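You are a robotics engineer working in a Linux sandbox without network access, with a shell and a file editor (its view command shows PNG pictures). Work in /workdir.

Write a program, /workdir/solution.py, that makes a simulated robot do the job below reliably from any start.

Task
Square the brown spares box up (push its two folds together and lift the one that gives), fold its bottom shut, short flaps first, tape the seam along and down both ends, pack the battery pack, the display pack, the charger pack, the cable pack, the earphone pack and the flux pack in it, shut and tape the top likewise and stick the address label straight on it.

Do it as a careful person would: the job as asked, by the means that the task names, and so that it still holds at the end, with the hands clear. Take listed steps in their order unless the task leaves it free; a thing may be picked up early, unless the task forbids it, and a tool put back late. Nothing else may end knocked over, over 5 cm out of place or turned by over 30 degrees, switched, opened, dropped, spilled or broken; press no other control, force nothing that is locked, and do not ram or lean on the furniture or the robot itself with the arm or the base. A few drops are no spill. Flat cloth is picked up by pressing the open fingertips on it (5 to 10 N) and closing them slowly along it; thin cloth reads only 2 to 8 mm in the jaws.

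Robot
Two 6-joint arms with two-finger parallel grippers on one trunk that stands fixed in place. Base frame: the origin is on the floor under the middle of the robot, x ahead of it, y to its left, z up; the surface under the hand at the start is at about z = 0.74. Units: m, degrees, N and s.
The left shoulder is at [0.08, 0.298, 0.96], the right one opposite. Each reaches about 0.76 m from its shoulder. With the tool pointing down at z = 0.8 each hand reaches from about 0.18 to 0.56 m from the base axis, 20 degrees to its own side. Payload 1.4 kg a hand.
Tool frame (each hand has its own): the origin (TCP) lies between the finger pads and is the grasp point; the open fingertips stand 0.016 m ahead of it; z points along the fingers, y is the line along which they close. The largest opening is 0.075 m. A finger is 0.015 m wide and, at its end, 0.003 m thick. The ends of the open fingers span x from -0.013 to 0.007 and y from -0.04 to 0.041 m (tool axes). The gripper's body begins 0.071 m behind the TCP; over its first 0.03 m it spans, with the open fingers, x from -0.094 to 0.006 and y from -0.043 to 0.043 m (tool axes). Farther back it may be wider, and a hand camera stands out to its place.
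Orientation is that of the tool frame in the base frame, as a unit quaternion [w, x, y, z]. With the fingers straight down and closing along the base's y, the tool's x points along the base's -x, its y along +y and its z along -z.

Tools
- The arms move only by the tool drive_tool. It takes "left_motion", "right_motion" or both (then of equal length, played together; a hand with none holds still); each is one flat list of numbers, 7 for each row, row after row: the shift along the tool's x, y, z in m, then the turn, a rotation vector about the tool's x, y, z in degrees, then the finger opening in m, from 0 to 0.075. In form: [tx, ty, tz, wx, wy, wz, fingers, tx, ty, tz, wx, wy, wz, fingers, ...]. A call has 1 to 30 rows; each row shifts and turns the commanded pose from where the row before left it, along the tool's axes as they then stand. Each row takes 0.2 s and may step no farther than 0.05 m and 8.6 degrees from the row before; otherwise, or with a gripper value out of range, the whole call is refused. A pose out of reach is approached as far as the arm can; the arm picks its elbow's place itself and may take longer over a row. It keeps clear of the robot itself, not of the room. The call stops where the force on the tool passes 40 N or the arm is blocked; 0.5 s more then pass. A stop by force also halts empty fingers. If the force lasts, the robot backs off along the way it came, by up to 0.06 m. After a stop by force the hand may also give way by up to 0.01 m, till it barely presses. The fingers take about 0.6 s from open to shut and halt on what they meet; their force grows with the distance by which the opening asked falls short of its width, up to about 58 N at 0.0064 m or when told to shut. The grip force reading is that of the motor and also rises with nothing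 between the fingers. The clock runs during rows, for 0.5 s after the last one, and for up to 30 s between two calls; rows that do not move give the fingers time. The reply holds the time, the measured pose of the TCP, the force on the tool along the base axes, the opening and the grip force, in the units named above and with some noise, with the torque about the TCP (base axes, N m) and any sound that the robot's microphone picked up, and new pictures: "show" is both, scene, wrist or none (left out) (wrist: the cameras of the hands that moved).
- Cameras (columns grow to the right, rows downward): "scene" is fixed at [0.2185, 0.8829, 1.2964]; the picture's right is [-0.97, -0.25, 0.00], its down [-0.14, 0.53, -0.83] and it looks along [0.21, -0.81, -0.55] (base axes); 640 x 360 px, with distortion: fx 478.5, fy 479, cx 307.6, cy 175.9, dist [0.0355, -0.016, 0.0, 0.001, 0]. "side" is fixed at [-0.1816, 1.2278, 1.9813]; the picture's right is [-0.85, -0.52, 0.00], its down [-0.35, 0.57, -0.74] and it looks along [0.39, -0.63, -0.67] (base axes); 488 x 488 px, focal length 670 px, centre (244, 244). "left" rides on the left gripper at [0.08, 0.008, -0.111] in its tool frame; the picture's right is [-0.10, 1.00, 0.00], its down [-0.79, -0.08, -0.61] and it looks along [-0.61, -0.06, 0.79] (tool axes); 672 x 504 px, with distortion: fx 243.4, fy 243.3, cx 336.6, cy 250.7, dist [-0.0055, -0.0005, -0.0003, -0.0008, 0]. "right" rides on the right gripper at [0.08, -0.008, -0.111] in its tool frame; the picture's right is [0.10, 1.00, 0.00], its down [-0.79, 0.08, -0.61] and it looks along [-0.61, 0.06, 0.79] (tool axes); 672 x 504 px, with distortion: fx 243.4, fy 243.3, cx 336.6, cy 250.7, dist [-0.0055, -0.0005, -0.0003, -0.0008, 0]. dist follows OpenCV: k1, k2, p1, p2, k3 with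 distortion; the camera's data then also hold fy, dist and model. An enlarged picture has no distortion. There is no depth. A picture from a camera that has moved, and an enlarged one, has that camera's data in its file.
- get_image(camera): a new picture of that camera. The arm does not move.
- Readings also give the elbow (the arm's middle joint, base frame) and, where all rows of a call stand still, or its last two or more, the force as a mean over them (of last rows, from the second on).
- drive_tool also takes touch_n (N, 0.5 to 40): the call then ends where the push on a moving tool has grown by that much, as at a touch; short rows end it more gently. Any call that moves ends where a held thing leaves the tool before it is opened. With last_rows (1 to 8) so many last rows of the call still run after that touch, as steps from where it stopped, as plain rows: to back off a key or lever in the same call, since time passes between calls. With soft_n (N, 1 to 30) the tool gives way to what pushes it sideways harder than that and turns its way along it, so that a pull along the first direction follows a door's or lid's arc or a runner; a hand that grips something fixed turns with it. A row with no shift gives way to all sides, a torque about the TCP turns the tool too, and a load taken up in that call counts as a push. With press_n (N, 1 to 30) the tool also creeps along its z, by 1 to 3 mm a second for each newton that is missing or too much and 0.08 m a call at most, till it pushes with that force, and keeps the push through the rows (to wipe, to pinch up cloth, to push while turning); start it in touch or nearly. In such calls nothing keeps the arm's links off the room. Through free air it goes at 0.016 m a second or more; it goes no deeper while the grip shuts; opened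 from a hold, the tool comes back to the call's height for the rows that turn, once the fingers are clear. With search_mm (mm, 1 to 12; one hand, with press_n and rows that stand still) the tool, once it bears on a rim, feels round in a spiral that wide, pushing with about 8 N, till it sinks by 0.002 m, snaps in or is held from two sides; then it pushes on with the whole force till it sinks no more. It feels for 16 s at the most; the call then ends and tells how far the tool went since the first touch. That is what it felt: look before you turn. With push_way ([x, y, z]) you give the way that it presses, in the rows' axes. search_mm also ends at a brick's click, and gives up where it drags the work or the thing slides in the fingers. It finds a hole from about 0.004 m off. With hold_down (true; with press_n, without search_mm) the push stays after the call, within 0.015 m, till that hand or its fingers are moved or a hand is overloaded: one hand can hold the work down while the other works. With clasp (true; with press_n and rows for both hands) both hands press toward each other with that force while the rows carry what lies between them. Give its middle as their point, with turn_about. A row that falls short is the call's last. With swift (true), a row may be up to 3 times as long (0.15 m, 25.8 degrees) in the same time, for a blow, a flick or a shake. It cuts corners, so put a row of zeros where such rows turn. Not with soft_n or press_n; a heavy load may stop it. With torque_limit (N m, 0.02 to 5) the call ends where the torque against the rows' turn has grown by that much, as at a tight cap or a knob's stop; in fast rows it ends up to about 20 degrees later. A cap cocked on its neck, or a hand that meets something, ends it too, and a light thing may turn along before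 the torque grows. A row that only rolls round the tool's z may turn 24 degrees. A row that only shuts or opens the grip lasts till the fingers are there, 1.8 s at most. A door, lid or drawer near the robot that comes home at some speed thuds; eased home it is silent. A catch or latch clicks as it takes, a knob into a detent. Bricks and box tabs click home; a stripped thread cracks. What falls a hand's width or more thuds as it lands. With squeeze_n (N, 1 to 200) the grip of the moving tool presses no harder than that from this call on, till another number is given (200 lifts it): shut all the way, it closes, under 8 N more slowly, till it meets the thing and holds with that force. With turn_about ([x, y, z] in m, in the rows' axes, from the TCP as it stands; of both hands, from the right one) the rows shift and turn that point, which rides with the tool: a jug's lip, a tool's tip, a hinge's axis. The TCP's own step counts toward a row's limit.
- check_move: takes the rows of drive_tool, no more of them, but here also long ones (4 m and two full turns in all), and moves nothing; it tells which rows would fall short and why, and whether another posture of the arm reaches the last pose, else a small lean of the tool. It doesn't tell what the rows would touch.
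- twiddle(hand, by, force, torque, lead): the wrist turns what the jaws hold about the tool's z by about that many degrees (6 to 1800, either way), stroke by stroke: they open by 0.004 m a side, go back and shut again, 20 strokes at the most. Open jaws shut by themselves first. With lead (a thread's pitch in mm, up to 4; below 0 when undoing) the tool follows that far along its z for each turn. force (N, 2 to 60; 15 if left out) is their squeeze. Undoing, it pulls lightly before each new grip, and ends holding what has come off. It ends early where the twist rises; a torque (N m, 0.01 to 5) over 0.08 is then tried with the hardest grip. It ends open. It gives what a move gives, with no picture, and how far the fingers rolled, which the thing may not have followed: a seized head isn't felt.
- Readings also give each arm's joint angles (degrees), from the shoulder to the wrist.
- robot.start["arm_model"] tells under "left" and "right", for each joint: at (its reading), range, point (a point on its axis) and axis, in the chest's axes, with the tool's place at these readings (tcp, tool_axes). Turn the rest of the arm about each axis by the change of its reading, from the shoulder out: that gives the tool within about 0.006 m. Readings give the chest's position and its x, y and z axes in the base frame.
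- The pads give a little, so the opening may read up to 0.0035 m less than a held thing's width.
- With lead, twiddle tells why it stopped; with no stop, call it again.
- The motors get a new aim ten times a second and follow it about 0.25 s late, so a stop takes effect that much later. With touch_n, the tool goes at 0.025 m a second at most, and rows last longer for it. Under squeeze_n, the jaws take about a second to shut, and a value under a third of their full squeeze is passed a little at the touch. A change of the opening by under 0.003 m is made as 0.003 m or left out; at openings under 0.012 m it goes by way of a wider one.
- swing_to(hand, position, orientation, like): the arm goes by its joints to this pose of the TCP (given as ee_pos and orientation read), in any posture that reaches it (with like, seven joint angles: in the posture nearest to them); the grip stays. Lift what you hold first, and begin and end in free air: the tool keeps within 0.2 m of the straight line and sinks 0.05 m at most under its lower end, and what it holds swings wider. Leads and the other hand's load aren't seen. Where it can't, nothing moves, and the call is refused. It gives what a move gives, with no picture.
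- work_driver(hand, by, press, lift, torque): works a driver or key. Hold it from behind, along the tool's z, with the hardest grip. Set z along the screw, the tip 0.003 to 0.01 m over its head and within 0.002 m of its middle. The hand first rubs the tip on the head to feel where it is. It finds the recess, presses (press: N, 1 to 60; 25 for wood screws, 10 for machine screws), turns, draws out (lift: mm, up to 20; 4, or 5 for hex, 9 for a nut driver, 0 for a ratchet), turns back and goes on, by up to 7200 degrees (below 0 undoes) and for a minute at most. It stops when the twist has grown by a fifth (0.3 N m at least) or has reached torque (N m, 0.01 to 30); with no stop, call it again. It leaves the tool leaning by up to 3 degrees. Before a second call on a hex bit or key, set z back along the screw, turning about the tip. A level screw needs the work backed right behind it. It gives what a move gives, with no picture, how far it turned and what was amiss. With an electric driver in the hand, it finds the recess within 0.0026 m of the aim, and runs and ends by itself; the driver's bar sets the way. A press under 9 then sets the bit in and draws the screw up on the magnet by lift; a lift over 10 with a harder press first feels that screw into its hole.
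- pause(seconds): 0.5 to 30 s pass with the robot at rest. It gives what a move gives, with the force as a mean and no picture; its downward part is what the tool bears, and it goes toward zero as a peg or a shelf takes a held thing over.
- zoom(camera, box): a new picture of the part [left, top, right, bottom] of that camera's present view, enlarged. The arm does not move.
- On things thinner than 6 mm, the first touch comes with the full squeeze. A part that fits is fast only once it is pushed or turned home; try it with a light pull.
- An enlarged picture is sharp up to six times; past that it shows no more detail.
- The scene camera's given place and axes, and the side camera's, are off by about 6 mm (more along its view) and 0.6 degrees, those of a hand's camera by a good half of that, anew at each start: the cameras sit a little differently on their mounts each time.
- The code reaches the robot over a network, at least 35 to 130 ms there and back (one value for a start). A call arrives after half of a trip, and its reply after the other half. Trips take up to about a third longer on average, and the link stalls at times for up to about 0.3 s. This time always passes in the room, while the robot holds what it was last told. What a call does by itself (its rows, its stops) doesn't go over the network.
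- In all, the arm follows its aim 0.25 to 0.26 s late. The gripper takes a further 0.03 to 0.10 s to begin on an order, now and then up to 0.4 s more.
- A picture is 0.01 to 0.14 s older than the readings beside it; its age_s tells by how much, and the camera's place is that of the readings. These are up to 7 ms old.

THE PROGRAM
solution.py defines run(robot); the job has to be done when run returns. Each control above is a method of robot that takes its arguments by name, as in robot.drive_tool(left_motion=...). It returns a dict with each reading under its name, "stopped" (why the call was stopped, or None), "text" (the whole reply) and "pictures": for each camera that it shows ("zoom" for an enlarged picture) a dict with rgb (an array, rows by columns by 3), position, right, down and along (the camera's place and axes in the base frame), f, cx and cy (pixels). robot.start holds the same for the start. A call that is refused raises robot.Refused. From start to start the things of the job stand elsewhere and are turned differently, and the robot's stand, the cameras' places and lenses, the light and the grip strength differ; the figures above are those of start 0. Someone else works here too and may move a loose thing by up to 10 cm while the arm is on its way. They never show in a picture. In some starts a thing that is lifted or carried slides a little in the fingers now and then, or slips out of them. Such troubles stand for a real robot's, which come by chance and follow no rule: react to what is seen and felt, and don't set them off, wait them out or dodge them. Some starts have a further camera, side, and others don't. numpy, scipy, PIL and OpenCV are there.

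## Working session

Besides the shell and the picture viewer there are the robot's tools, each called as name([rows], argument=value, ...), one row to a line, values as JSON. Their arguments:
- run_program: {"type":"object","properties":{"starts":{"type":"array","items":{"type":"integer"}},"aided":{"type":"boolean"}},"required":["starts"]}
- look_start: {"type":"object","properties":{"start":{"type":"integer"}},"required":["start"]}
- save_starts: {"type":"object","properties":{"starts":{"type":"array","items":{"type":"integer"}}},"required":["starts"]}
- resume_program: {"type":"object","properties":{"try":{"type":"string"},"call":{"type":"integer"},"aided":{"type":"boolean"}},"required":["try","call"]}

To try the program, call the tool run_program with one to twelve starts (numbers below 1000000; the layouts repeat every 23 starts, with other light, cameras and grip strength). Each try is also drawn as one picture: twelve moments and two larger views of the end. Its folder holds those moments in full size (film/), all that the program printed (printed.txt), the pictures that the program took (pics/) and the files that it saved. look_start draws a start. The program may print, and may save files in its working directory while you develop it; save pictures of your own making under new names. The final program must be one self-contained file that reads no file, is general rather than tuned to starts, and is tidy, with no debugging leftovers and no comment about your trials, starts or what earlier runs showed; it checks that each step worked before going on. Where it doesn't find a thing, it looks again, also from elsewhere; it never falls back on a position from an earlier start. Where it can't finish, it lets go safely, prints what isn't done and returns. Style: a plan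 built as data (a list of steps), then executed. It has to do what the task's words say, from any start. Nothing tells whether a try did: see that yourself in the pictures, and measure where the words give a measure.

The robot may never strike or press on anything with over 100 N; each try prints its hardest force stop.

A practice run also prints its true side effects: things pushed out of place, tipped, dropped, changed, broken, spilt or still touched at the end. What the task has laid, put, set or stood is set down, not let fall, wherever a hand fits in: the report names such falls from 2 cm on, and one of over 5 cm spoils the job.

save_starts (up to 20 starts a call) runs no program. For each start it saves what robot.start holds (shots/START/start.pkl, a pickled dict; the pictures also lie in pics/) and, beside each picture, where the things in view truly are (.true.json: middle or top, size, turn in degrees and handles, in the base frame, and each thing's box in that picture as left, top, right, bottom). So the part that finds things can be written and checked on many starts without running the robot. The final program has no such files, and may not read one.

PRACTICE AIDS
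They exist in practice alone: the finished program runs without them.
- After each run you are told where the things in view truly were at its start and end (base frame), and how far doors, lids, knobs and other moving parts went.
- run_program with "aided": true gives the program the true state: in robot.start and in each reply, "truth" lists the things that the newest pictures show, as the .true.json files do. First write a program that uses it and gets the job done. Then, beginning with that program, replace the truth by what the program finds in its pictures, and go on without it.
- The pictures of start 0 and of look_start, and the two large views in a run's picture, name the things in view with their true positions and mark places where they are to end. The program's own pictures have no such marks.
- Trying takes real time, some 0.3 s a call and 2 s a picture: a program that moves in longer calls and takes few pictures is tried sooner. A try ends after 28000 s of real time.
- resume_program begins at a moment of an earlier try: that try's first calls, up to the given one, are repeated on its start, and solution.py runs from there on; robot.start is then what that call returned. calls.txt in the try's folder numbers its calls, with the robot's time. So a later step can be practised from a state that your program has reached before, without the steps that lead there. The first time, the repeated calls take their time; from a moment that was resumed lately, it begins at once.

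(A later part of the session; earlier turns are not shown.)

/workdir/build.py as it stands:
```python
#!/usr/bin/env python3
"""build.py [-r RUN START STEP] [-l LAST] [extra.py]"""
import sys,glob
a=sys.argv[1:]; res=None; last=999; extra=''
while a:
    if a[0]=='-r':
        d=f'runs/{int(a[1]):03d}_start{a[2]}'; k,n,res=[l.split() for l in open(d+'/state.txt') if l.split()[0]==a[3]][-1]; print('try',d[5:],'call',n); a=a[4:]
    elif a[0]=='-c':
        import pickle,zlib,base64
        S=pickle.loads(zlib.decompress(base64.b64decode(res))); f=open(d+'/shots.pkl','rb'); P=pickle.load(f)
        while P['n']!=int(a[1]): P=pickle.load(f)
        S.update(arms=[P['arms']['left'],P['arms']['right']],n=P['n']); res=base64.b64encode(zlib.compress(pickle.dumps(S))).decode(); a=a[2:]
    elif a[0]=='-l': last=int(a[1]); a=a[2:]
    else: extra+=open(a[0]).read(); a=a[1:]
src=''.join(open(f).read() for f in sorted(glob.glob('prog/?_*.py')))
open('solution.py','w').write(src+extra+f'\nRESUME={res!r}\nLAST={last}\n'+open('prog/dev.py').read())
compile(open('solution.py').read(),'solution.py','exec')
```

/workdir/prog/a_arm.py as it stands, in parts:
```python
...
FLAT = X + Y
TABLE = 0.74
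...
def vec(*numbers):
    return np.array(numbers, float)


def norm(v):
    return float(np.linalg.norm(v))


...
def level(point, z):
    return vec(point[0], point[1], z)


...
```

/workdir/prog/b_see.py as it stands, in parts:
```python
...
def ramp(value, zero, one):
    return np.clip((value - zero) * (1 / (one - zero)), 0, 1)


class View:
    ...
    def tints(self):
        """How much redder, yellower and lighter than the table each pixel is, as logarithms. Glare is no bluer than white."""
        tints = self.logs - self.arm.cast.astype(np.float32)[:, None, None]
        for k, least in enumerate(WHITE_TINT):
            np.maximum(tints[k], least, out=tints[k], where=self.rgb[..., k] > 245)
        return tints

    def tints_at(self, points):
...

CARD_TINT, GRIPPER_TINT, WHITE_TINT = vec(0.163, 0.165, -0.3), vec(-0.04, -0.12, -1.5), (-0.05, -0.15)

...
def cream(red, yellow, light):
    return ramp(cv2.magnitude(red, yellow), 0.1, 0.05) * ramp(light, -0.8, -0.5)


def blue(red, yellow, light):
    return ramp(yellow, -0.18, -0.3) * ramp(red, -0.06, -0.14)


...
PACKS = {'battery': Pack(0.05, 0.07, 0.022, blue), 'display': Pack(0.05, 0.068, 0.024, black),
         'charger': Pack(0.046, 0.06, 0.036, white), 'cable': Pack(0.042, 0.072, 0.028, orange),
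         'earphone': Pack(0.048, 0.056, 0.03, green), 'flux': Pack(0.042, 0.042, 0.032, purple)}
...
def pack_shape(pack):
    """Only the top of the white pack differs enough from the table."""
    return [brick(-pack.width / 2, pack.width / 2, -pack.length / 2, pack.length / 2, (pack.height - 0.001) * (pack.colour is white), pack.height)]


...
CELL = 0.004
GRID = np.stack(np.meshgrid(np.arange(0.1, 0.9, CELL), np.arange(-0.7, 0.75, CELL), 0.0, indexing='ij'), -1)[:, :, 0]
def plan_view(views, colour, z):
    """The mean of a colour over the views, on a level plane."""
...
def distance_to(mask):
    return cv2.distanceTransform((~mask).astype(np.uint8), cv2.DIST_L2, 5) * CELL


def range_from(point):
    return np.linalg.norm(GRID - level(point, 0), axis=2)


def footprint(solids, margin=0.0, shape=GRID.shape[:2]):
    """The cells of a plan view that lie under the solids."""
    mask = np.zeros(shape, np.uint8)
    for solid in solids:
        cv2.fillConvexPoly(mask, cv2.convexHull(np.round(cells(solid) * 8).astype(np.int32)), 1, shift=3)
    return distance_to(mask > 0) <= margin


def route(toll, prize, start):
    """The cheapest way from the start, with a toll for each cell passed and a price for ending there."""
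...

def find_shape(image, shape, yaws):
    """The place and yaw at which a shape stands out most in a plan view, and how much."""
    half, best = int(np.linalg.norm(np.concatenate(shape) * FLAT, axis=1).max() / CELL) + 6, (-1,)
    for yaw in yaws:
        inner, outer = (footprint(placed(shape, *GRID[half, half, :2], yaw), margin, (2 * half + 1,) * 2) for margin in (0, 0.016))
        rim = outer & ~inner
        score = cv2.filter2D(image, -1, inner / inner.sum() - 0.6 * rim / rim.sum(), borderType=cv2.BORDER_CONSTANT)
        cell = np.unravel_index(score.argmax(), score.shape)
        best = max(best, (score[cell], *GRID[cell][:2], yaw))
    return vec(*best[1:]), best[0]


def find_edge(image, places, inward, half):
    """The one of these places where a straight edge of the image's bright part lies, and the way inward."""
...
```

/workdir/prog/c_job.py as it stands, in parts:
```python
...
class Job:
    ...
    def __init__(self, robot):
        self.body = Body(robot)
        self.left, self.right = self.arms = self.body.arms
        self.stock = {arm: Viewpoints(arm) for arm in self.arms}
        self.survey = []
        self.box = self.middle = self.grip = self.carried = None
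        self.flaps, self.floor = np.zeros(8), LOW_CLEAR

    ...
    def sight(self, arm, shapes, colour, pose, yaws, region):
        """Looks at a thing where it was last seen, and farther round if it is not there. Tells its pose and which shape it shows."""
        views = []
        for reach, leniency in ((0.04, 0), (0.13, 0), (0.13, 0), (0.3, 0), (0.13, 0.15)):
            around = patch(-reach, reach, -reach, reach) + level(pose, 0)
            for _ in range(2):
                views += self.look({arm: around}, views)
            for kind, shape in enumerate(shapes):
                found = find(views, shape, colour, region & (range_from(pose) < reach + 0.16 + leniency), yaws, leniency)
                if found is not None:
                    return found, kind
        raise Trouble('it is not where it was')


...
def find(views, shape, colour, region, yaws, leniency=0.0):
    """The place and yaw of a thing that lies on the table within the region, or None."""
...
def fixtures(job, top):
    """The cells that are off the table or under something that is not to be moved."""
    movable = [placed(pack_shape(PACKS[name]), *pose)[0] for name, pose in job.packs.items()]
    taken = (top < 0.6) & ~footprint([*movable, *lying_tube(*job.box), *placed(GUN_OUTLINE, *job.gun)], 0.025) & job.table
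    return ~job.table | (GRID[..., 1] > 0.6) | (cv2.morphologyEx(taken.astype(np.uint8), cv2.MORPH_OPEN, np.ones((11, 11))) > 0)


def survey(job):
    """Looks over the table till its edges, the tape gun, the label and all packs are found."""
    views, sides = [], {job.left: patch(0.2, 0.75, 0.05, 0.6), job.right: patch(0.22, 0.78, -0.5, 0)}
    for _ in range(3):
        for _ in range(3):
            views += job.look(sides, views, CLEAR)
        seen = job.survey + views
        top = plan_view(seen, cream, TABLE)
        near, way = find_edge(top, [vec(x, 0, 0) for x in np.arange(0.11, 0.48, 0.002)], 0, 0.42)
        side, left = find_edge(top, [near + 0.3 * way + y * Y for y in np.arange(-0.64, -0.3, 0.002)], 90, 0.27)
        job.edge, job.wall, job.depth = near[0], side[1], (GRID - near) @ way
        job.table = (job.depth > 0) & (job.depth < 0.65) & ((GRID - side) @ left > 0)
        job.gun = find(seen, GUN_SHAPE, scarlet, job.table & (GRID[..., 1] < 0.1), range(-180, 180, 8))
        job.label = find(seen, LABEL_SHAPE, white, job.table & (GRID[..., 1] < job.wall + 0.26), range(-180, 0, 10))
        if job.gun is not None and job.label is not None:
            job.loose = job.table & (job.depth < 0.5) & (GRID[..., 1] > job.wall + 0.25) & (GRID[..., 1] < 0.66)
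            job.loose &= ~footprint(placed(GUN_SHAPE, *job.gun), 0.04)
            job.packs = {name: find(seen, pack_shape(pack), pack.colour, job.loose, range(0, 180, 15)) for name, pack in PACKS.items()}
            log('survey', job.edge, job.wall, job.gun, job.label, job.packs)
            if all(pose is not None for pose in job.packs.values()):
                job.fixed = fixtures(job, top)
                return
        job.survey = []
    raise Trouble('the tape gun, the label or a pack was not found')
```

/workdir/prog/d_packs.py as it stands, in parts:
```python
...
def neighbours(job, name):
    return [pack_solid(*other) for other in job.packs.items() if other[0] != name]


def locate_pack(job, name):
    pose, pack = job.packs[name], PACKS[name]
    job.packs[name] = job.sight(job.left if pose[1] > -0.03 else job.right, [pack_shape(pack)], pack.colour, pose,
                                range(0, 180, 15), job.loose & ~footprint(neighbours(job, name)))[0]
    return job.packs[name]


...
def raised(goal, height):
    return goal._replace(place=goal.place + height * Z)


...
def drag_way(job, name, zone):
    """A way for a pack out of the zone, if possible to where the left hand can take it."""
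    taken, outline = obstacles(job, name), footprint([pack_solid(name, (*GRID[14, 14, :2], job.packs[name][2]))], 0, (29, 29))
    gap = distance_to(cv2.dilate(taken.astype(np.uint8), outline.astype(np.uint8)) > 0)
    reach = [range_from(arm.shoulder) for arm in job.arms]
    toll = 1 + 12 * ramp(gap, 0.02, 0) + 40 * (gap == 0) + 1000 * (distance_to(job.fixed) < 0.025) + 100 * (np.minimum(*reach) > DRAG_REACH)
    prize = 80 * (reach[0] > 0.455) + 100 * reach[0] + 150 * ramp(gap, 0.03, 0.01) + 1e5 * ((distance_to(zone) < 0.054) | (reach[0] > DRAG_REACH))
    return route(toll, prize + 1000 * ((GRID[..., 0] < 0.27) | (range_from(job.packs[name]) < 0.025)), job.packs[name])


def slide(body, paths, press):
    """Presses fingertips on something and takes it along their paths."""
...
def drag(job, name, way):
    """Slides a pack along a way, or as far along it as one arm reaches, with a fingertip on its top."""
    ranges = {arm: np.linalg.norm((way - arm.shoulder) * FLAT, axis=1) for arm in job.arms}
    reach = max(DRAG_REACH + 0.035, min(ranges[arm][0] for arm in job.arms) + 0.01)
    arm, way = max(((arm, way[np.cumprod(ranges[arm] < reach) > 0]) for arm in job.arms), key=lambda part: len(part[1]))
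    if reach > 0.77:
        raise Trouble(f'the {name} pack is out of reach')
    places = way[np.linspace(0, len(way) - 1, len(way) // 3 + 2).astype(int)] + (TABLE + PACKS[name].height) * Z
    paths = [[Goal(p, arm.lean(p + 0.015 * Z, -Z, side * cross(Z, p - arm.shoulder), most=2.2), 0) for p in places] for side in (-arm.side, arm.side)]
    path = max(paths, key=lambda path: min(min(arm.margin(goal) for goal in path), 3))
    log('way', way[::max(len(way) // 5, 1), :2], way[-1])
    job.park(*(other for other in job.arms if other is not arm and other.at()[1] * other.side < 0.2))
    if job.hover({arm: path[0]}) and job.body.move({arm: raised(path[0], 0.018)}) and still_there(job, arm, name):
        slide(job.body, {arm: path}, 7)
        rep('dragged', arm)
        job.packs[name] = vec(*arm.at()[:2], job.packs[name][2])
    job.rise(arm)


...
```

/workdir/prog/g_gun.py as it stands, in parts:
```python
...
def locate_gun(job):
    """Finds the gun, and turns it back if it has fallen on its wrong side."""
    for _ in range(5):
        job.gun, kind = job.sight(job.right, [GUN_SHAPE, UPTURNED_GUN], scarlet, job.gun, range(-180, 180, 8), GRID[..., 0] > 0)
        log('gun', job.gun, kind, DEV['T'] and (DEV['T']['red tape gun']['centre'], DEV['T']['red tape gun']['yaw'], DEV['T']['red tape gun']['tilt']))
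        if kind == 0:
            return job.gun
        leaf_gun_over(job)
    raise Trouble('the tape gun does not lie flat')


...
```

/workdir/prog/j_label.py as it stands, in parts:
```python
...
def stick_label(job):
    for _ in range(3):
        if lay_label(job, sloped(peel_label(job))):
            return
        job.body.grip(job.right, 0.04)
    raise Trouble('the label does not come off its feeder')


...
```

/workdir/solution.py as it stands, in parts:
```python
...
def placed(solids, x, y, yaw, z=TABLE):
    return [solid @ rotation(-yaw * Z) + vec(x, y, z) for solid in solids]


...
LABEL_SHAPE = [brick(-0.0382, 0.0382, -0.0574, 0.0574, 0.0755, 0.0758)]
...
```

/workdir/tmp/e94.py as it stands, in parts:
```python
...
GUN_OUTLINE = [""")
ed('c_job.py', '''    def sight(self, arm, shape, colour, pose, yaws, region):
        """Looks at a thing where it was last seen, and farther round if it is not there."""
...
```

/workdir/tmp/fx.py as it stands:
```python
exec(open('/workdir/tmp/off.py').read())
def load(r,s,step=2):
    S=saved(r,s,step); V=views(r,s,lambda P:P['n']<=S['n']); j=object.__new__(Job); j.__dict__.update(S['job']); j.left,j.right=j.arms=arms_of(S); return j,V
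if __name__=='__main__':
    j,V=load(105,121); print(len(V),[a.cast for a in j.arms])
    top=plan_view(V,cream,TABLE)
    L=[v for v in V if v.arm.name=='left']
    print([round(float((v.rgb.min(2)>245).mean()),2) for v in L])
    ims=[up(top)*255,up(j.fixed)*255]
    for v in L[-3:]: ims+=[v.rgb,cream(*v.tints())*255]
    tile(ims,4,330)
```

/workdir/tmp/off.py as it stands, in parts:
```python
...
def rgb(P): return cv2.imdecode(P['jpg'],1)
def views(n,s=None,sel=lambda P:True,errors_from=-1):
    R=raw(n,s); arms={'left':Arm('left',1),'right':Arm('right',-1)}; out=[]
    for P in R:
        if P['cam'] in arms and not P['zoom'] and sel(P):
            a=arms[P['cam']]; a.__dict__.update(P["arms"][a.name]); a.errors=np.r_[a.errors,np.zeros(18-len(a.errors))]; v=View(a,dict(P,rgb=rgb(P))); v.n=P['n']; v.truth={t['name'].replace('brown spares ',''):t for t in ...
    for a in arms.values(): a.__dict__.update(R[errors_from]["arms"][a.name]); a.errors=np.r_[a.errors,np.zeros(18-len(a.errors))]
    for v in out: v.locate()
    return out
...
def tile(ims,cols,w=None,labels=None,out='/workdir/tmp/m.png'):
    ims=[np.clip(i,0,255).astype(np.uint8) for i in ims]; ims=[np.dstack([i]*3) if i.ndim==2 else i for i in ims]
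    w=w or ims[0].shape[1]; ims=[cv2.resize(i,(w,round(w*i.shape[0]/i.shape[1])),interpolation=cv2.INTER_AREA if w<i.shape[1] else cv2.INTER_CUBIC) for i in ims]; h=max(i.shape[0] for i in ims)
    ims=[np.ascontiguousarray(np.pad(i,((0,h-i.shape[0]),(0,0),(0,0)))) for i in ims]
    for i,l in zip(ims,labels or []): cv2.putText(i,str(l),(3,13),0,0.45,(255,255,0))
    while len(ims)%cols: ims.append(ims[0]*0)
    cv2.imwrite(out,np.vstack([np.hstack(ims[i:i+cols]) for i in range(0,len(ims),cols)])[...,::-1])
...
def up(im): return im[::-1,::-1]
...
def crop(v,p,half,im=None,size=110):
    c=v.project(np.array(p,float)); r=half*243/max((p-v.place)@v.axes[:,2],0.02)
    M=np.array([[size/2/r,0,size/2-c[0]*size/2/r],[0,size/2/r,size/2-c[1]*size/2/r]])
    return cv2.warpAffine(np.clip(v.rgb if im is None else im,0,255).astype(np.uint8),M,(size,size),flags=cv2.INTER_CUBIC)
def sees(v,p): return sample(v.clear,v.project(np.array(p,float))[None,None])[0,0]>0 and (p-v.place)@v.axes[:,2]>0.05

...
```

View /workdir/tmp/m.png

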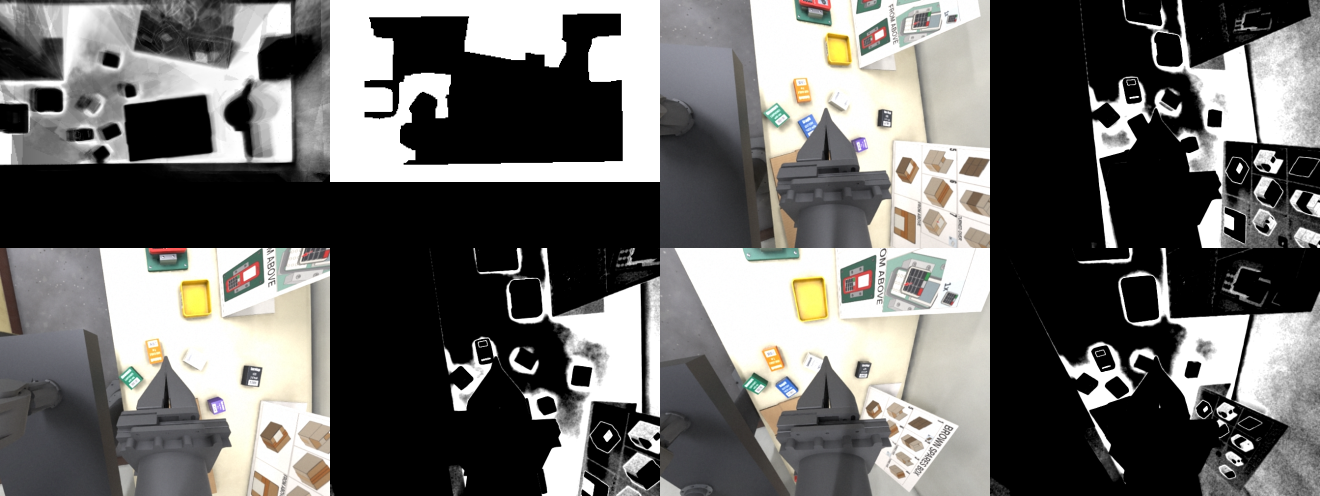

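```bash
cd /workdir && cat > tmp/ex.py <<'EOF'
import glob,numpy as np
from PIL import Image
seen={}
for d in sorted(glob.glob('runs/*_start*'))+sorted(glob.glob('shots/*')):
    s=int(d.split('start')[-1].split('/')[-1])
    fs=[d+f'/pics/000_{c}.png' for c in ('left','right')]
    try: A=[np.array(Image.open(f).convert('RGB')) for f in fs] if s not in seen else None
    except Exception: continue
    if A: seen[s]=[(round(float((a[...,:2].min(2)>245).mean()),2),int(np.percentile(a[...,1],90))) for a in A]
print(len(seen))
print([(s,v) for s,v in sorted(seen.items(),key=lambda x:-max(x[1][0][0],x[1][1][0]))[:14]])
print([(s,v) for s,v in sorted(seen.items(),key=lambda x:min(x[1][0][1],x[1][1][1]))[:6]])
EOF
python3 tmp/ex.py; cat > tmp/fy.py <<'EOF'
__name__='x'
exec(open('/workdir/tmp/fx.py').read())
j,_=load(105,121); V=[v for v in views(105,121) if v.arm.name=='left' and v.n>39]
p=j.packs['charger']; V=[v for v in V if sees(v,level(p,0.776))]
print([v.n for v in V])
for a,b in zip(V[::2],V[1::2]):
    print(a.n,b.n, find([a,b],pack_shape(PACKS['charger']),white,j.loose&~footprint(neighbours(j,'charger'))&(range_from(p)<0.2),range(0,180,15)))
tile([crop(v,level(p,0.77),0.07,size=130) for v in V],10)
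EOF
python3 tmp/fy.py
```

```text
69
[(121, [(0.3, 255), (0.0, 181)]), (50, [(0.2, 255), (0.06, 233)]), (125, [(0.19, 255), (0.06, 231)]), (28, [(0.18, 254), (0.02, 214)]), (122, [(0.16, 252), (0.0, 201)]), (103, [(0.12, 248), (0.06, 216)]), (27, [(0.09, 244), (0.0, 197)]), (108, [(0.09, 244), (0.02, 214)]), (21, [(0.0, 218), (0.06, 222)]), (123, [(0.06, 242), (0.0, 195)]), (16, [(0.0, 225), (0.04, 215)]), (73, [(0.0, 187), (0.04, 218)]), (95, [(0.0, 219), (0.04, 232)]), (126, [(0.03, 237), (0.0, 189)])]
[(18, [(0.0, 187), (0.0, 150)]), (11, [(0.0, 193), (0.0, 153)]), (53, [(0.0, 212), (0.0, 159)]), (109, [(0.0, 172), (0.0, 161)]), (124, [(0.0, 212), (0.0, 161)]), (10, [(0.0, 196), (0.0, 167)])]
[42, 45, 53, 59, 73, 75, 79, 84, 92, 95, 101, 103, 105, 109]
find white [ 0.428  0.34  45.   ] 0.70098877 [ 0.4306  0.3385 53.1664] 0.6508 41
42 45 [ 0.4306  0.3385 53.1664]
find white [ 0.428  0.34  60.   ] 0.7213371 [ 0.4298  0.3395 54.7929] 0.9379 151
53 59 [ 0.4298  0.3395 54.7929]
find white [  0.54   0.2  135.  ] 0.7195651 [  0.538    0.2025 134.7996] 0.1765 9
find white [  0.508   0.248 135.   ] 0.68173635 [  0.5126   0.2446 138.9403] 0.1864 11
find white [ 0.38   0.252 15.   ] 0.6787551 [ 0.3798  0.2449 10.6423] 0.16 16
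73 75 None
find white [  0.504   0.368 135.   ] 0.6604278 [  0.4996   0.363  226.8076] 0.0938 3
find white [ 0.428  0.344 60.   ] 0.6422807 [ 0.4307  0.3413 54.9513] 0.716 58
79 84 [ 0.4307  0.3413 54.9513]
find white [  0.34    0.488 120.   ] 0.6675618 [  0.3435   0.4962 208.199 ] 0.129 8
find white [ 0.292  0.44  45.   ] 0.7065362 [  0.2957   0.434  136.5012] 0.1184 9
find white [  0.36    0.424 150.   ] 0.69366825 [  0.3569   0.4222 153.5263] 0.0732 6
92 95 None
find white [  0.292   0.444 150.   ] 0.65197045 [  0.2885   0.4436 146.3229] 0.027 2
find white [  0.344   0.492 120.   ] 0.67538327 [  0.348    0.4878 115.4865] 0.0563 4
find white [  0.356   0.432 120.   ] 0.67160475 [  0.3613   0.435  118.9865] 0.0857 6
101 103 None
find white [ 0.432  0.344 60.   ] 0.612287 [ 0.4262  0.3438 54.9407] 0.5046 55
105 109 [ 0.4262  0.3438 54.9407]
```

View /workdir/tmp/m.png

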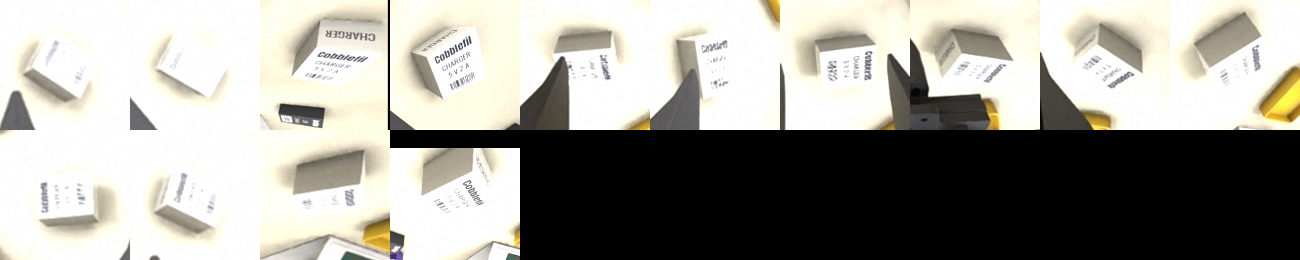

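```bash
cd /workdir && cat tmp/ed.py | head -12; python3 - <<'EOF'
def ed(f,a,b):
    f='prog/'+f+'.py'; s=open(f).read(); assert s.count(a)==1,(f,a,s.count(a)); open(f,'w').write(s.replace(a,b))
ed('b_see',"""            np.maximum(tints[k], least, out=tints[k], where=self.rgb[..., k] > 245)
""","""            np.maximum(tints[k], least, out=tints[k], where=self.rgb[..., k] > 245)
        tints[2, self.rgb[..., 1] > 245] = GLARE
""")
ed('b_see',"CARD_TINT, GRIPPER_TINT, WHITE_TINT = vec(0.163, 0.165, -0.3), vec(-0.04, -0.12, -1.5), (-0.05, -0.15)",
 "CARD_TINT, GRIPPER_TINT, WHITE_TINT, GLARE = vec(0.163, 0.165, -0.3), vec(-0.04, -0.12, -1.5), (-0.05, -0.15), 1")
ed('b_see',"""def blue(red""",'''def tabletop(red, yellow, light):
    """The table's colour, or less surely a glare that may hide it."""
    return np.maximum(cream(red, yellow, light), 0.75 * (light == GLARE) * ramp(yellow, 0.1, 0.05)).astype(np.float32)


def blue(red''')
ed('c_job',"top = plan_view(seen, cream, TABLE)","top = plan_view(seen, tabletop, TABLE)")
ed('c_job',"""                found = find(views, shape, colour, region & (range_from(pose) < reach + 0.16 + leniency), yaws, leniency)
""","""                likely = ramp(range_from(pose) - radius_of(shape), 10 * reach, 0) * (range_from(pose) < reach + 0.16 + leniency)
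                found = find(views, shape, colour, region * likely, yaws, leniency)
""")
ed('c_job',"""    for _ in range(3):
        guess, score = find_shape""","""    for _ in range(5):
        guess, score = find_shape""")
ed('b_see',"""def find_shape(""","""def radius_of(shape):
    return np.linalg.norm(np.concatenate(shape) * FLAT, axis=1).max()


def find_shape(""")
ed('b_see',"int(np.linalg.norm(np.concatenate(shape) * FLAT, axis=1).max() / CELL)","int(radius_of(shape) / CELL)")
ed('c_job',"        self.survey = []\n        self.box","        self.survey, self.drags = [], []\n        self.box")
ed('d_packs',"""range(0, 180, 15), job.loose & ~footprint(neighbours(job, name)))[0]""","""range(0, 180, 15), (job.loose | (range_from(pose) < 0.06)) & ~footprint(neighbours(job, name)))[0]""")
ed('d_packs',"""    return route(toll, prize + 1000 * ((GRID[..., 0] < 0.27) | (range_from(job.packs[name]) < 0.025)), job.packs[name])""",
"""    prize += 1000 * ((GRID[..., 0] < 0.27) | (range_from(job.packs[name]) < 0.025) | (distance_to(~job.loose) < 0.035))
    return route(toll, prize, job.packs[name])""")
ed('d_packs','''with a fingertip on its top."""''','''with a fingertip on its top.

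    The fingertip goes deeper each time that it has left the pack where it was.
    """''')
ed('d_packs',"""        slide(job.body, {arm: path}, 7)
""","""        depth = 0.002 * min(sum(norm(start - way[0]) < 0.012 for start in job.drags), 4)
        slide(job.body, {arm: [raised(goal, -depth) for goal in path]}, 7)
        job.drags.append(way[0])
""")
EOF
cat > tmp/fz.py <<'EOF'
__name__='x'
exec(open('/workdir/tmp/fx.py').read())
ims=[];lab=[]
for r,s in [(105,121),(105,125),(103,103),(103,108),(103,95),(103,114)]+[(int(d[5:8]),int(d.split('start')[1])) for d in (sorted(glob.glob('runs/*_start50'))[0],sorted(glob.glob('runs/*_start28'))[0])]:
    try: j,V=load(r,s)
    except Exception as e: print(r,s,e); continue
    top=plan_view(V,tabletop,TABLE); f=fixtures(j,top)
    near, way = find_edge(top, [vec(x, 0, 0) for x in np.arange(0.11, 0.48, 0.002)], 0, 0.42)
    side, left = find_edge(top, [near + 0.3 * way + y * Y for y in np.arange(-0.64, -0.3, 0.002)], 90, 0.27)
    print(s,(j.fixed&~f).sum(),round(near[0]-j.edge,3),round(side[1]-j.wall,3))
    im=np.dstack([top*200]*3); im[f]=im[f]*0.5+(0,0,120); im[j.fixed&~f]=(255,0,0); ims.append(up(im)); lab.append(s)
tile(ims,3,400,lab)
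EOF
python3 tmp/fz.py
```

```text
def ed(f,a,b,n=1):
    p='/workdir/prog/'+f; s=open(p).read(); assert s.count(a)>=1,(f,a[:60]); assert n==0 or s.count(a)==n,(f,a[:60],s.count(a)); open(p,'w').write(s.replace(a,b))
def func(f,name,text):
    import re
    p='/workdir/prog/'+f; s=open(p).read(); m=re.search(r'^def '+name+r'\(.*?(?=^\n\n\S|\Z)',s,re.S|re.M); assert m,name
    open(p,'w').write(s[:m.start()]+text.strip('\n')+'\n'+s[m.end():])
121 5531 0.0 0.0
125 227 0.002 0.0
103 42 0.0 0.0
108 173 0.0 0.0
95 217 -0.002 0.0
114 14 0.0 0.0
50 7235 0.0 0.002
28 56 0.0 0.0
```

View /workdir/tmp/m.png

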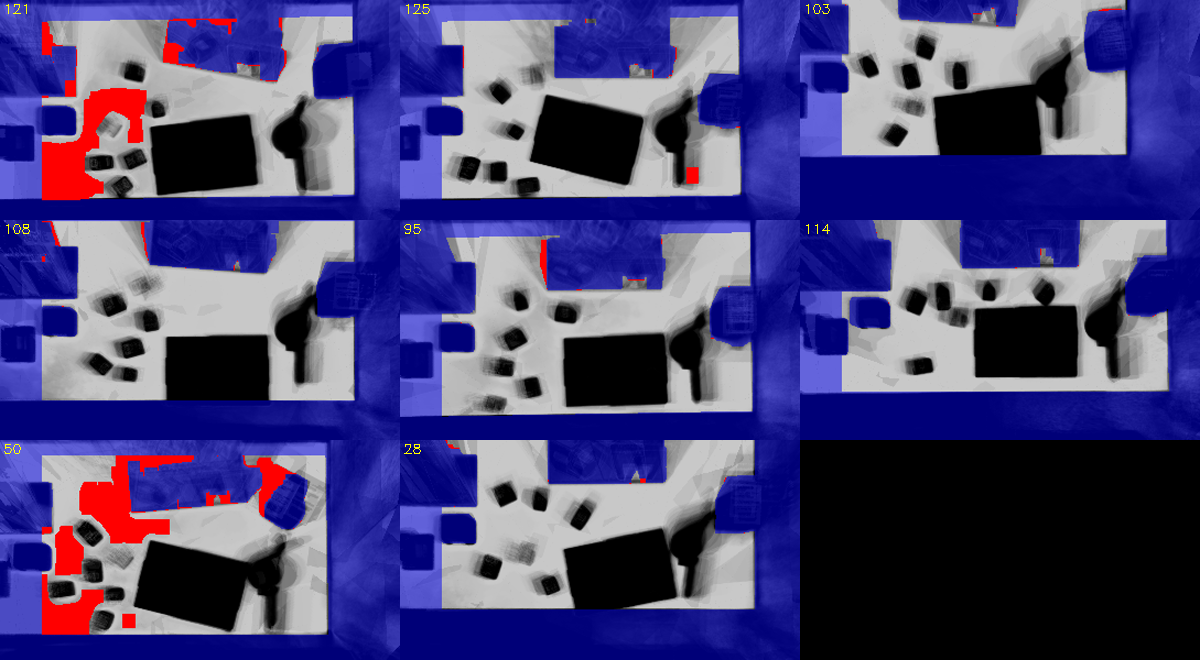

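```bash
cd /workdir && python3 - <<'EOF'
exec(open('tmp/ed.py').read())
ed('c_job.py',"""    return ~job.table | (GRID[..., 1] > 0.6) | (cv2""","""    taken |= footprint(placed(LABEL_SHAPE, *job.label))
    return ~job.table | (GRID[..., 1] > 0.6) | (cv2""")
EOF
sed -i "s/j.loose&~footprint(neighbours(j,'charger'))&(range_from(p)<0.2)/(j.loose\&~footprint(neighbours(j,'charger'))\&(range_from(p)<0.2))*ramp(range_from(p)-0.038,0.4,0)/" tmp/fy.py; python3 tmp/fy.py | cut -c1-110; ./final.py; cp solution.py tmp/final_v3.py; ./build.py
```

```text
[42, 45, 53, 59, 73, 75, 79, 84, 92, 95, 101, 103, 105, 109]
find white [ 0.428  0.34  45.   ] 0.703 [ 0.4306  0.3385 53.1664] 0.6508 41
42 45 [ 0.4306  0.3385 53.1664]
find white [ 0.428  0.34  45.   ] 0.7229 [ 0.4298  0.3395 54.7588] 0.9379 151
53 59 [ 0.4298  0.3395 54.7588]
find white [ 0.38   0.252 15.   ] 0.5707 [ 0.3798  0.2449 10.6423] 0.16 16
find white [  0.444   0.344 150.   ] 0.5502 [  0.4401   0.3425 147.783 ] 0.3269 17
find white [  0.404   0.392 165.   ] 0.5925 [  0.4099   0.4056 244.6781] 0.2317 19
find white [  0.48    0.404 135.   ] 0.641 [  0.4916   0.4093 219.5417] 0.2982 17
find white [  0.504   0.332 150.   ] 0.5796 [  0.5075   0.3334 242.2756] 0.1143 4
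73 75 None
find white [ 0.428  0.344 60.   ] 0.6176 [ 0.4307  0.3413 54.9586] 0.716 58
79 84 [ 0.4307  0.3413 54.9586]
find white [  0.44    0.344 150.   ] 0.5916 [  0.4394   0.3436 144.6554] 0.6027 44
92 95 [  0.4394   0.3436 144.6554]
find white [ 0.428  0.336 45.   ] 0.6069 [ 0.4299  0.3358 54.7097] 0.6061 40
101 103 [ 0.4299  0.3358 54.7097]
find white [ 0.432  0.344 60.   ] 0.6165 [ 0.4262  0.3438 54.9412] 0.5046 55
105 109 [ 0.4262  0.3438 54.9412]
undefined set()
unused set()
attrs never read set()
2209 lines; over 140: 19 over 120: 94
```

run_program(starts=[121,125,127,128,129,130,131,132,133,134,135,136])

```text
start 121: the program ran to its end; ended at 1597 s after 1108 calls; force stops 0; side effects: so label is still touched; picture: runs/106_start121/film.png
truly, at the start (base frame, m): brown spares box middle [0.329, 0.084, 0.742], turned -84.0 degrees; battery pack middle [0.324, 0.257, 0.751], turned 23.0 degrees; brown spares box inside top [0.287, 0.079, 0.818], turned -84.0 degrees; display pack middle [0.634, 0.257, 0.752], turned -13.0 degrees; charger pack middle [0.438, 0.337, 0.758], turned 54.0 degrees; cable pack middle [0.312, 0.376, 0.754], turned -175.0 degrees; earphone pack middle [0.23, 0.302, 0.755], turned 36.0 degrees; flux pack middle [0.498, 0.174, 0.756], turned -80.0 degrees; address label middle [0.579, -0.451, 0.815], turned -86.0 degrees; brown spares box back bottom flap middle [0.258, -0.074, 0.751], turned to 0.0 degrees (shut 90.0, open 0.0); brown spares box back wall middle [0.344, -0.065, 0.751], turned to 178.0 degrees (shut 90.0, open 0.0); brown spares box front bottom flap middle [0.243, 0.075, 0.742], turned to 0.0 degrees (shut 90.0, open 0.0); brown spares box left bottom flap middle [0.243,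 0.11, 0.748], turned to 0.0 degrees (shut 90.0, open 0.0); brown spares box left wall middle [0.325, 0.119, 0.748], turned to 2.0 degrees (shut 90.0, open 0.0); brown spares box back top flap middle [0.43, -0.057, 0.751], turned to 0.0 degrees (shut 90.0, open 0.0); brown spares box front top flap middle [0.415, 0.093, 0.742], turned to 0.0 degrees (shut 90.0, open 0.0)
truly, at the end (base frame, m): brown spares box middle [0.491, 0.011, 0.79], turned -96.0 degrees; battery pack middle [0.446, -0.053, 0.758], turned -96.0 degrees; brown spares box inside top [0.414, 0.019, 0.748], turned -96.0 degrees; display pack middle [0.453, 0.014, 0.756], turned 85.0 degrees; charger pack middle [0.376, 0.03, 0.761], turned 83.0 degrees; cable pack middle [0.447, 0.015, 0.781], turned -95.0 degrees; earphone pack middle [0.367, -0.043, 0.762], turned 82.0 degrees; flux pack middle [0.364, 0.028, 0.795], turned -6.0 degrees; address label middle [0.288, -0.243, 0.937], turned 179.0 degrees; red tape gun middle [0.364, -0.306, 0.769], turned 5.0 degrees; brown spares box left top flap middle [0.422, 0.091, 0.832], turned to 93.7 degrees (shut 90.0, open 0.0); brown spares box left wall middle [0.425, 0.129, 0.79], turned to 89.0 degrees (shut 90.0, open 0.0); brown spares box right wall middle [0.403, -0.093, 0.79], turned to 89.0 degrees (shut 90.0, open 0.0); brown spares box right top flap middle [0.406, -0.055, 0.833], turned to 91.3 degrees (shut 90.0, open 0.0); brown spares box back top flap middle [0.375, 0.021, 0.838], turned to 90.4 degrees (shut 90.0, open 0.0); brown spares box back wall middle [0.337, 0.024, 0.79], turned to 91.0 degrees (shut 90.0, open 0.0)
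truly, parts that move: brown spares box back bottom flap turns from 90 (shut) to 0 (open) degrees: 0 at the start, -18.1 to 90.5 on the way, 90 at the end; brown spares box back wall turns from 90 (shut) to 0 (open) degrees: 178 at the start, 45 to 178 on the way, 91 at the end; brown spares box front bottom flap turns from 90 (shut) to 0 (open) degrees: 0 at the start, 0 to 90.4 on the way, 90 at the end; brown spares box left bottom flap turns from 90 (shut) to 0 (open) degrees: 0 at the start, 0 to 155 on the way, 90.7 at the end; brown spares box left wall turns from 90 (shut) to 0 (open) degrees: 2 at the start, 2 to 135 on the way, 89 at the end; brown spares box back top flap turns from 90 (shut) to 0 (open) degrees: 0 at the start, -1.2 to 90.5 on the way, 90.4 at the end; brown spares box front top flap turns from 90 (shut) to 0 (open) degrees: 0 at the start, -0.3 to 90.5 on the way, 90.4 at the end; brown spares box left top flap turns from 90 (shut) to 0 (open) degrees: 0 at the start, 0 to 154.4 on the way, 93.7 at the end
Could not stick the label on: it is not where it was.
Not done: stick the label on; smooth the label down.

start 125: the program ran to its end; ended at 1747 s after 1142 calls; force stops 0; side effects: none; picture: runs/106_start125/film.png
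truly, at the start (base frame, m): brown spares box middle [0.411, 0.144, 0.742], turned -104.0 degrees; battery pack middle [0.229, 0.284, 0.751], turned 7.0 degrees; brown spares box inside top [0.37, 0.154, 0.818], turned -104.0 degrees; display pack middle [0.28, 0.389, 0.752], turned 90.0 degrees; charger pack middle [0.607, 0.253, 0.758], turned -81.0 degrees; cable pack middle [0.294, 0.489, 0.754], turned 71.0 degrees; earphone pack middle [0.559, 0.38, 0.755], turned 134.0 degrees; flux pack middle [0.423, 0.327, 0.756], turned -124.0 degrees; address label middle [0.483, -0.401, 0.815], turned -95.0 degrees; brown spares box back bottom flap middle [0.291, 0.02, 0.751], turned to 0.0 degrees (shut 90.0, open 0.0); brown spares box back wall middle [0.375, -0.001, 0.751], turned to 178.0 degrees (shut 90.0, open 0.0); brown spares box left bottom flap middle [0.34, 0.198, 0.748], turned to 0.0 degrees (shut 90.0, open 0.0); brown spares box front bottom flap middle [0.327, 0.165, 0.742], turned to 0.0 degrees (shut 90.0, open 0.0); brown spares box back top flap middle [0.459, -0.022, 0.751], turned to 0.0 degrees (shut 90.0, open 0.0); brown spares box left wall middle [0.42, 0.178, 0.748], turned to 2.0 degrees (shut 90.0, open 0.0); red tape gun middle [0.384, -0.238, 0.769], turned -2.0 degrees
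truly, at the end (base frame, m): brown spares box middle [0.484, 0.012, 0.79], turned -95.0 degrees; battery pack middle [0.44, -0.053, 0.758], turned -94.0 degrees; brown spares box inside top [0.407, 0.019, 0.748], turned -95.0 degrees; display pack middle [0.446, 0.014, 0.756], turned -94.0 degrees; charger pack middle [0.368, 0.026, 0.761], turned -94.0 degrees; cable pack middle [0.442, 0.018, 0.782], turned -95.0 degrees; earphone pack middle [0.358, -0.045, 0.762], turned 85.0 degrees; flux pack middle [0.363, 0.027, 0.795], turned -5.0 degrees; address label middle [0.434, 0.015, 0.84], turned -6.0 degrees; red tape gun middle [0.38, -0.24, 0.769], turned -2.0 degrees; brown spares box left top flap middle [0.414, 0.091, 0.832], turned to 93.5 degrees (shut 90.0, open 0.0); brown spares box left wall middle [0.416, 0.129, 0.79], turned to 88.9 degrees (shut 90.0, open 0.0); brown spares box right top flap middle [0.401, -0.056, 0.834], turned to 90.0 degrees (shut 90.0, open 0.0); brown spares box right wall middle [0.398, -0.094, 0.79], turned to 88.9 degrees (shut 90.0, open 0.0); brown spares box back top flap middle [0.369, 0.019, 0.838], turned to 90.3 degrees (shut 90.0, open 0.0); brown spares box back wall middle [0.33, 0.022, 0.79], turned to 91.1 degrees (shut 90.0, open 0.0)
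truly, parts that move: brown spares box back bottom flap turns from 90 (shut) to 0 (open) degrees: 0 at the start, -17.6 to 90.5 on the way, 90 at the end; brown spares box back wall turns from 90 (shut) to 0 (open) degrees: 178 at the start, 45 to 178 on the way, 91.1 at the end; brown spares box left bottom flap turns from 90 (shut) to 0 (open) degrees: 0 at the start, 0 to 154.6 on the way, 90.5 at the end; brown spares box front bottom flap turns from 90 (shut) to 0 (open) degrees: 0 at the start, 0 to 90.4 on the way, 90 at the end; brown spares box back top flap turns from 90 (shut) to 0 (open) degrees: 0 at the start, -1.2 to 90.5 on the way, 90.3 at the end; brown spares box left wall turns from 90 (shut) to 0 (open) degrees: 2 at the start, 2 to 135 on the way, 88.9 at the end; brown spares box right wall turns from 90 (shut) to 0 (open) degrees: 2 at the start, 2 to 135 on the way, 88.9 at the end; brown spares box right top flap turns from 90 (shut) to 0 (open) degrees: -0 at the start, -0 to 137.8 on the way, 90 at the end
The box is packed, taped and labelled.

start 127: the program ran to its end; ended at 228 s after 116 calls; force stops 0; side effects: none; picture: runs/106_start127/film.png
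truly, at the start (base frame, m): brown spares box middle [0.317, 0.166, 0.742], turned -85.0 degrees; battery pack middle [0.385, 0.516, 0.751], turned 157.0 degrees; brown spares box inside top [0.275, 0.163, 0.818], turned -85.0 degrees; display pack middle [0.605, 0.454, 0.752], turned -148.0 degrees; charger pack middle [0.411, 0.372, 0.758], turned 83.0 degrees; cable pack middle [0.555, 0.154, 0.754], turned -22.0 degrees; earphone pack middle [0.569, 0.302, 0.755], turned 152.0 degrees; flux pack middle [0.527, 0.069, 0.756], turned 2.0 degrees; address label middle [0.509, -0.354, 0.815], turned -93.0 degrees; brown spares box back bottom flap middle [0.244, 0.01, 0.751], turned to 0.0 degrees (shut 90.0, open 0.0); brown spares box back wall middle [0.33, 0.017, 0.751], turned to 178.0 degrees (shut 90.0, open 0.0); brown spares box back top flap middle [0.416, 0.025, 0.751], turned to 0.0 degrees (shut 90.0, open 0.0); brown spares box left wall middle [0.314, 0.201, 0.748], turned to 2.0 degrees (shut 90.0, open 0.0); brown spares box front bottom flap middle [0.231, 0.159, 0.742], turned to 0.0 degrees (shut 90.0, open 0.0); brown spares box left bottom flap middle [0.232, 0.194, 0.748], turned to 0.0 degrees (shut 90.0, open 0.0); brown spares box left top flap middle [0.396, 0.209, 0.748], turned to 0.0 degrees (shut 90.0, open 0.0)
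truly, at the end (base frame, m): brown spares box middle [0.317, 0.166, 0.742], turned -85.0 degrees; battery pack middle [0.385, 0.516, 0.751], turned 157.0 degrees; brown spares box inside top [0.275, 0.163, 0.818], turned -85.0 degrees; display pack middle [0.605, 0.454, 0.752], turned -148.0 degrees; charger pack middle [0.411, 0.372, 0.758], turned 83.0 degrees; cable pack middle [0.303, 0.435, 0.754], turned -179.0 degrees; earphone pack middle [0.569, 0.302, 0.755], turned 152.0 degrees; flux pack middle [0.526, 0.07, 0.756], turned 2.0 degrees; address label middle [0.509, -0.354, 0.815], turned -93.0 degrees; brown spares box left wall middle [0.314, 0.201, 0.748], turned to 2.0 degrees (shut 90.0, open 0.0); brown spares box left bottom flap middle [0.232, 0.194, 0.748], turned to 0.0 degrees (shut 90.0, open 0.0); brown spares box left top flap middle [0.396, 0.209, 0.748], turned to 0.0 degrees (shut 90.0, open 0.0); brown spares box front bottom flap middle [0.231, 0.159, 0.742], turned to 0.0 degrees (shut 90.0, open 0.0); brown spares box front top flap middle [0.403, 0.174, 0.742], turned to 0.0 degrees (shut 90.0, open 0.0); red tape gun middle [0.489, -0.195, 0.769], turned 7.0 degrees; label feeder middle [0.535, -0.355, 0.777], turned -93.0 degrees
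truly, parts that move: brown spares box back bottom flap turns from 90 (shut) to 0 (open) degrees: 0 at the start, 0 to 0 on the way, 0 at the end; brown spares box back wall turns from 90 (shut) to 0 (open) degrees: 178 at the start, 178 to 178 on the way, 178 at the end; brown spares box back top flap turns from 90 (shut) to 0 (open) degrees: 0 at the start, 0 to 0 on the way, 0 at the end; brown spares box left wall turns from 90 (shut) to 0 (open) degrees: 2 at the start, 2 to 2 on the way, 2 at the end; brown spares box front bottom flap turns from 90 (shut) to 0 (open) degrees: 0 at the start, 0 to 0 on the way, 0 at the end; brown spares box left bottom flap turns from 90 (shut) to 0 (open) degrees: 0 at the start, 0 to 0 on the way, 0 at the end; brown spares box left top flap turns from 90 (shut) to 0 (open) degrees: 0 at the start, 0 to 0 on the way, 0 at the end; brown spares box right wall turns from 90 (shut) to 0 (open) degrees: 2 at the start, 2 to 2 on the way, 2 at the end
Could not move the packs out of the way: it is not where it was.
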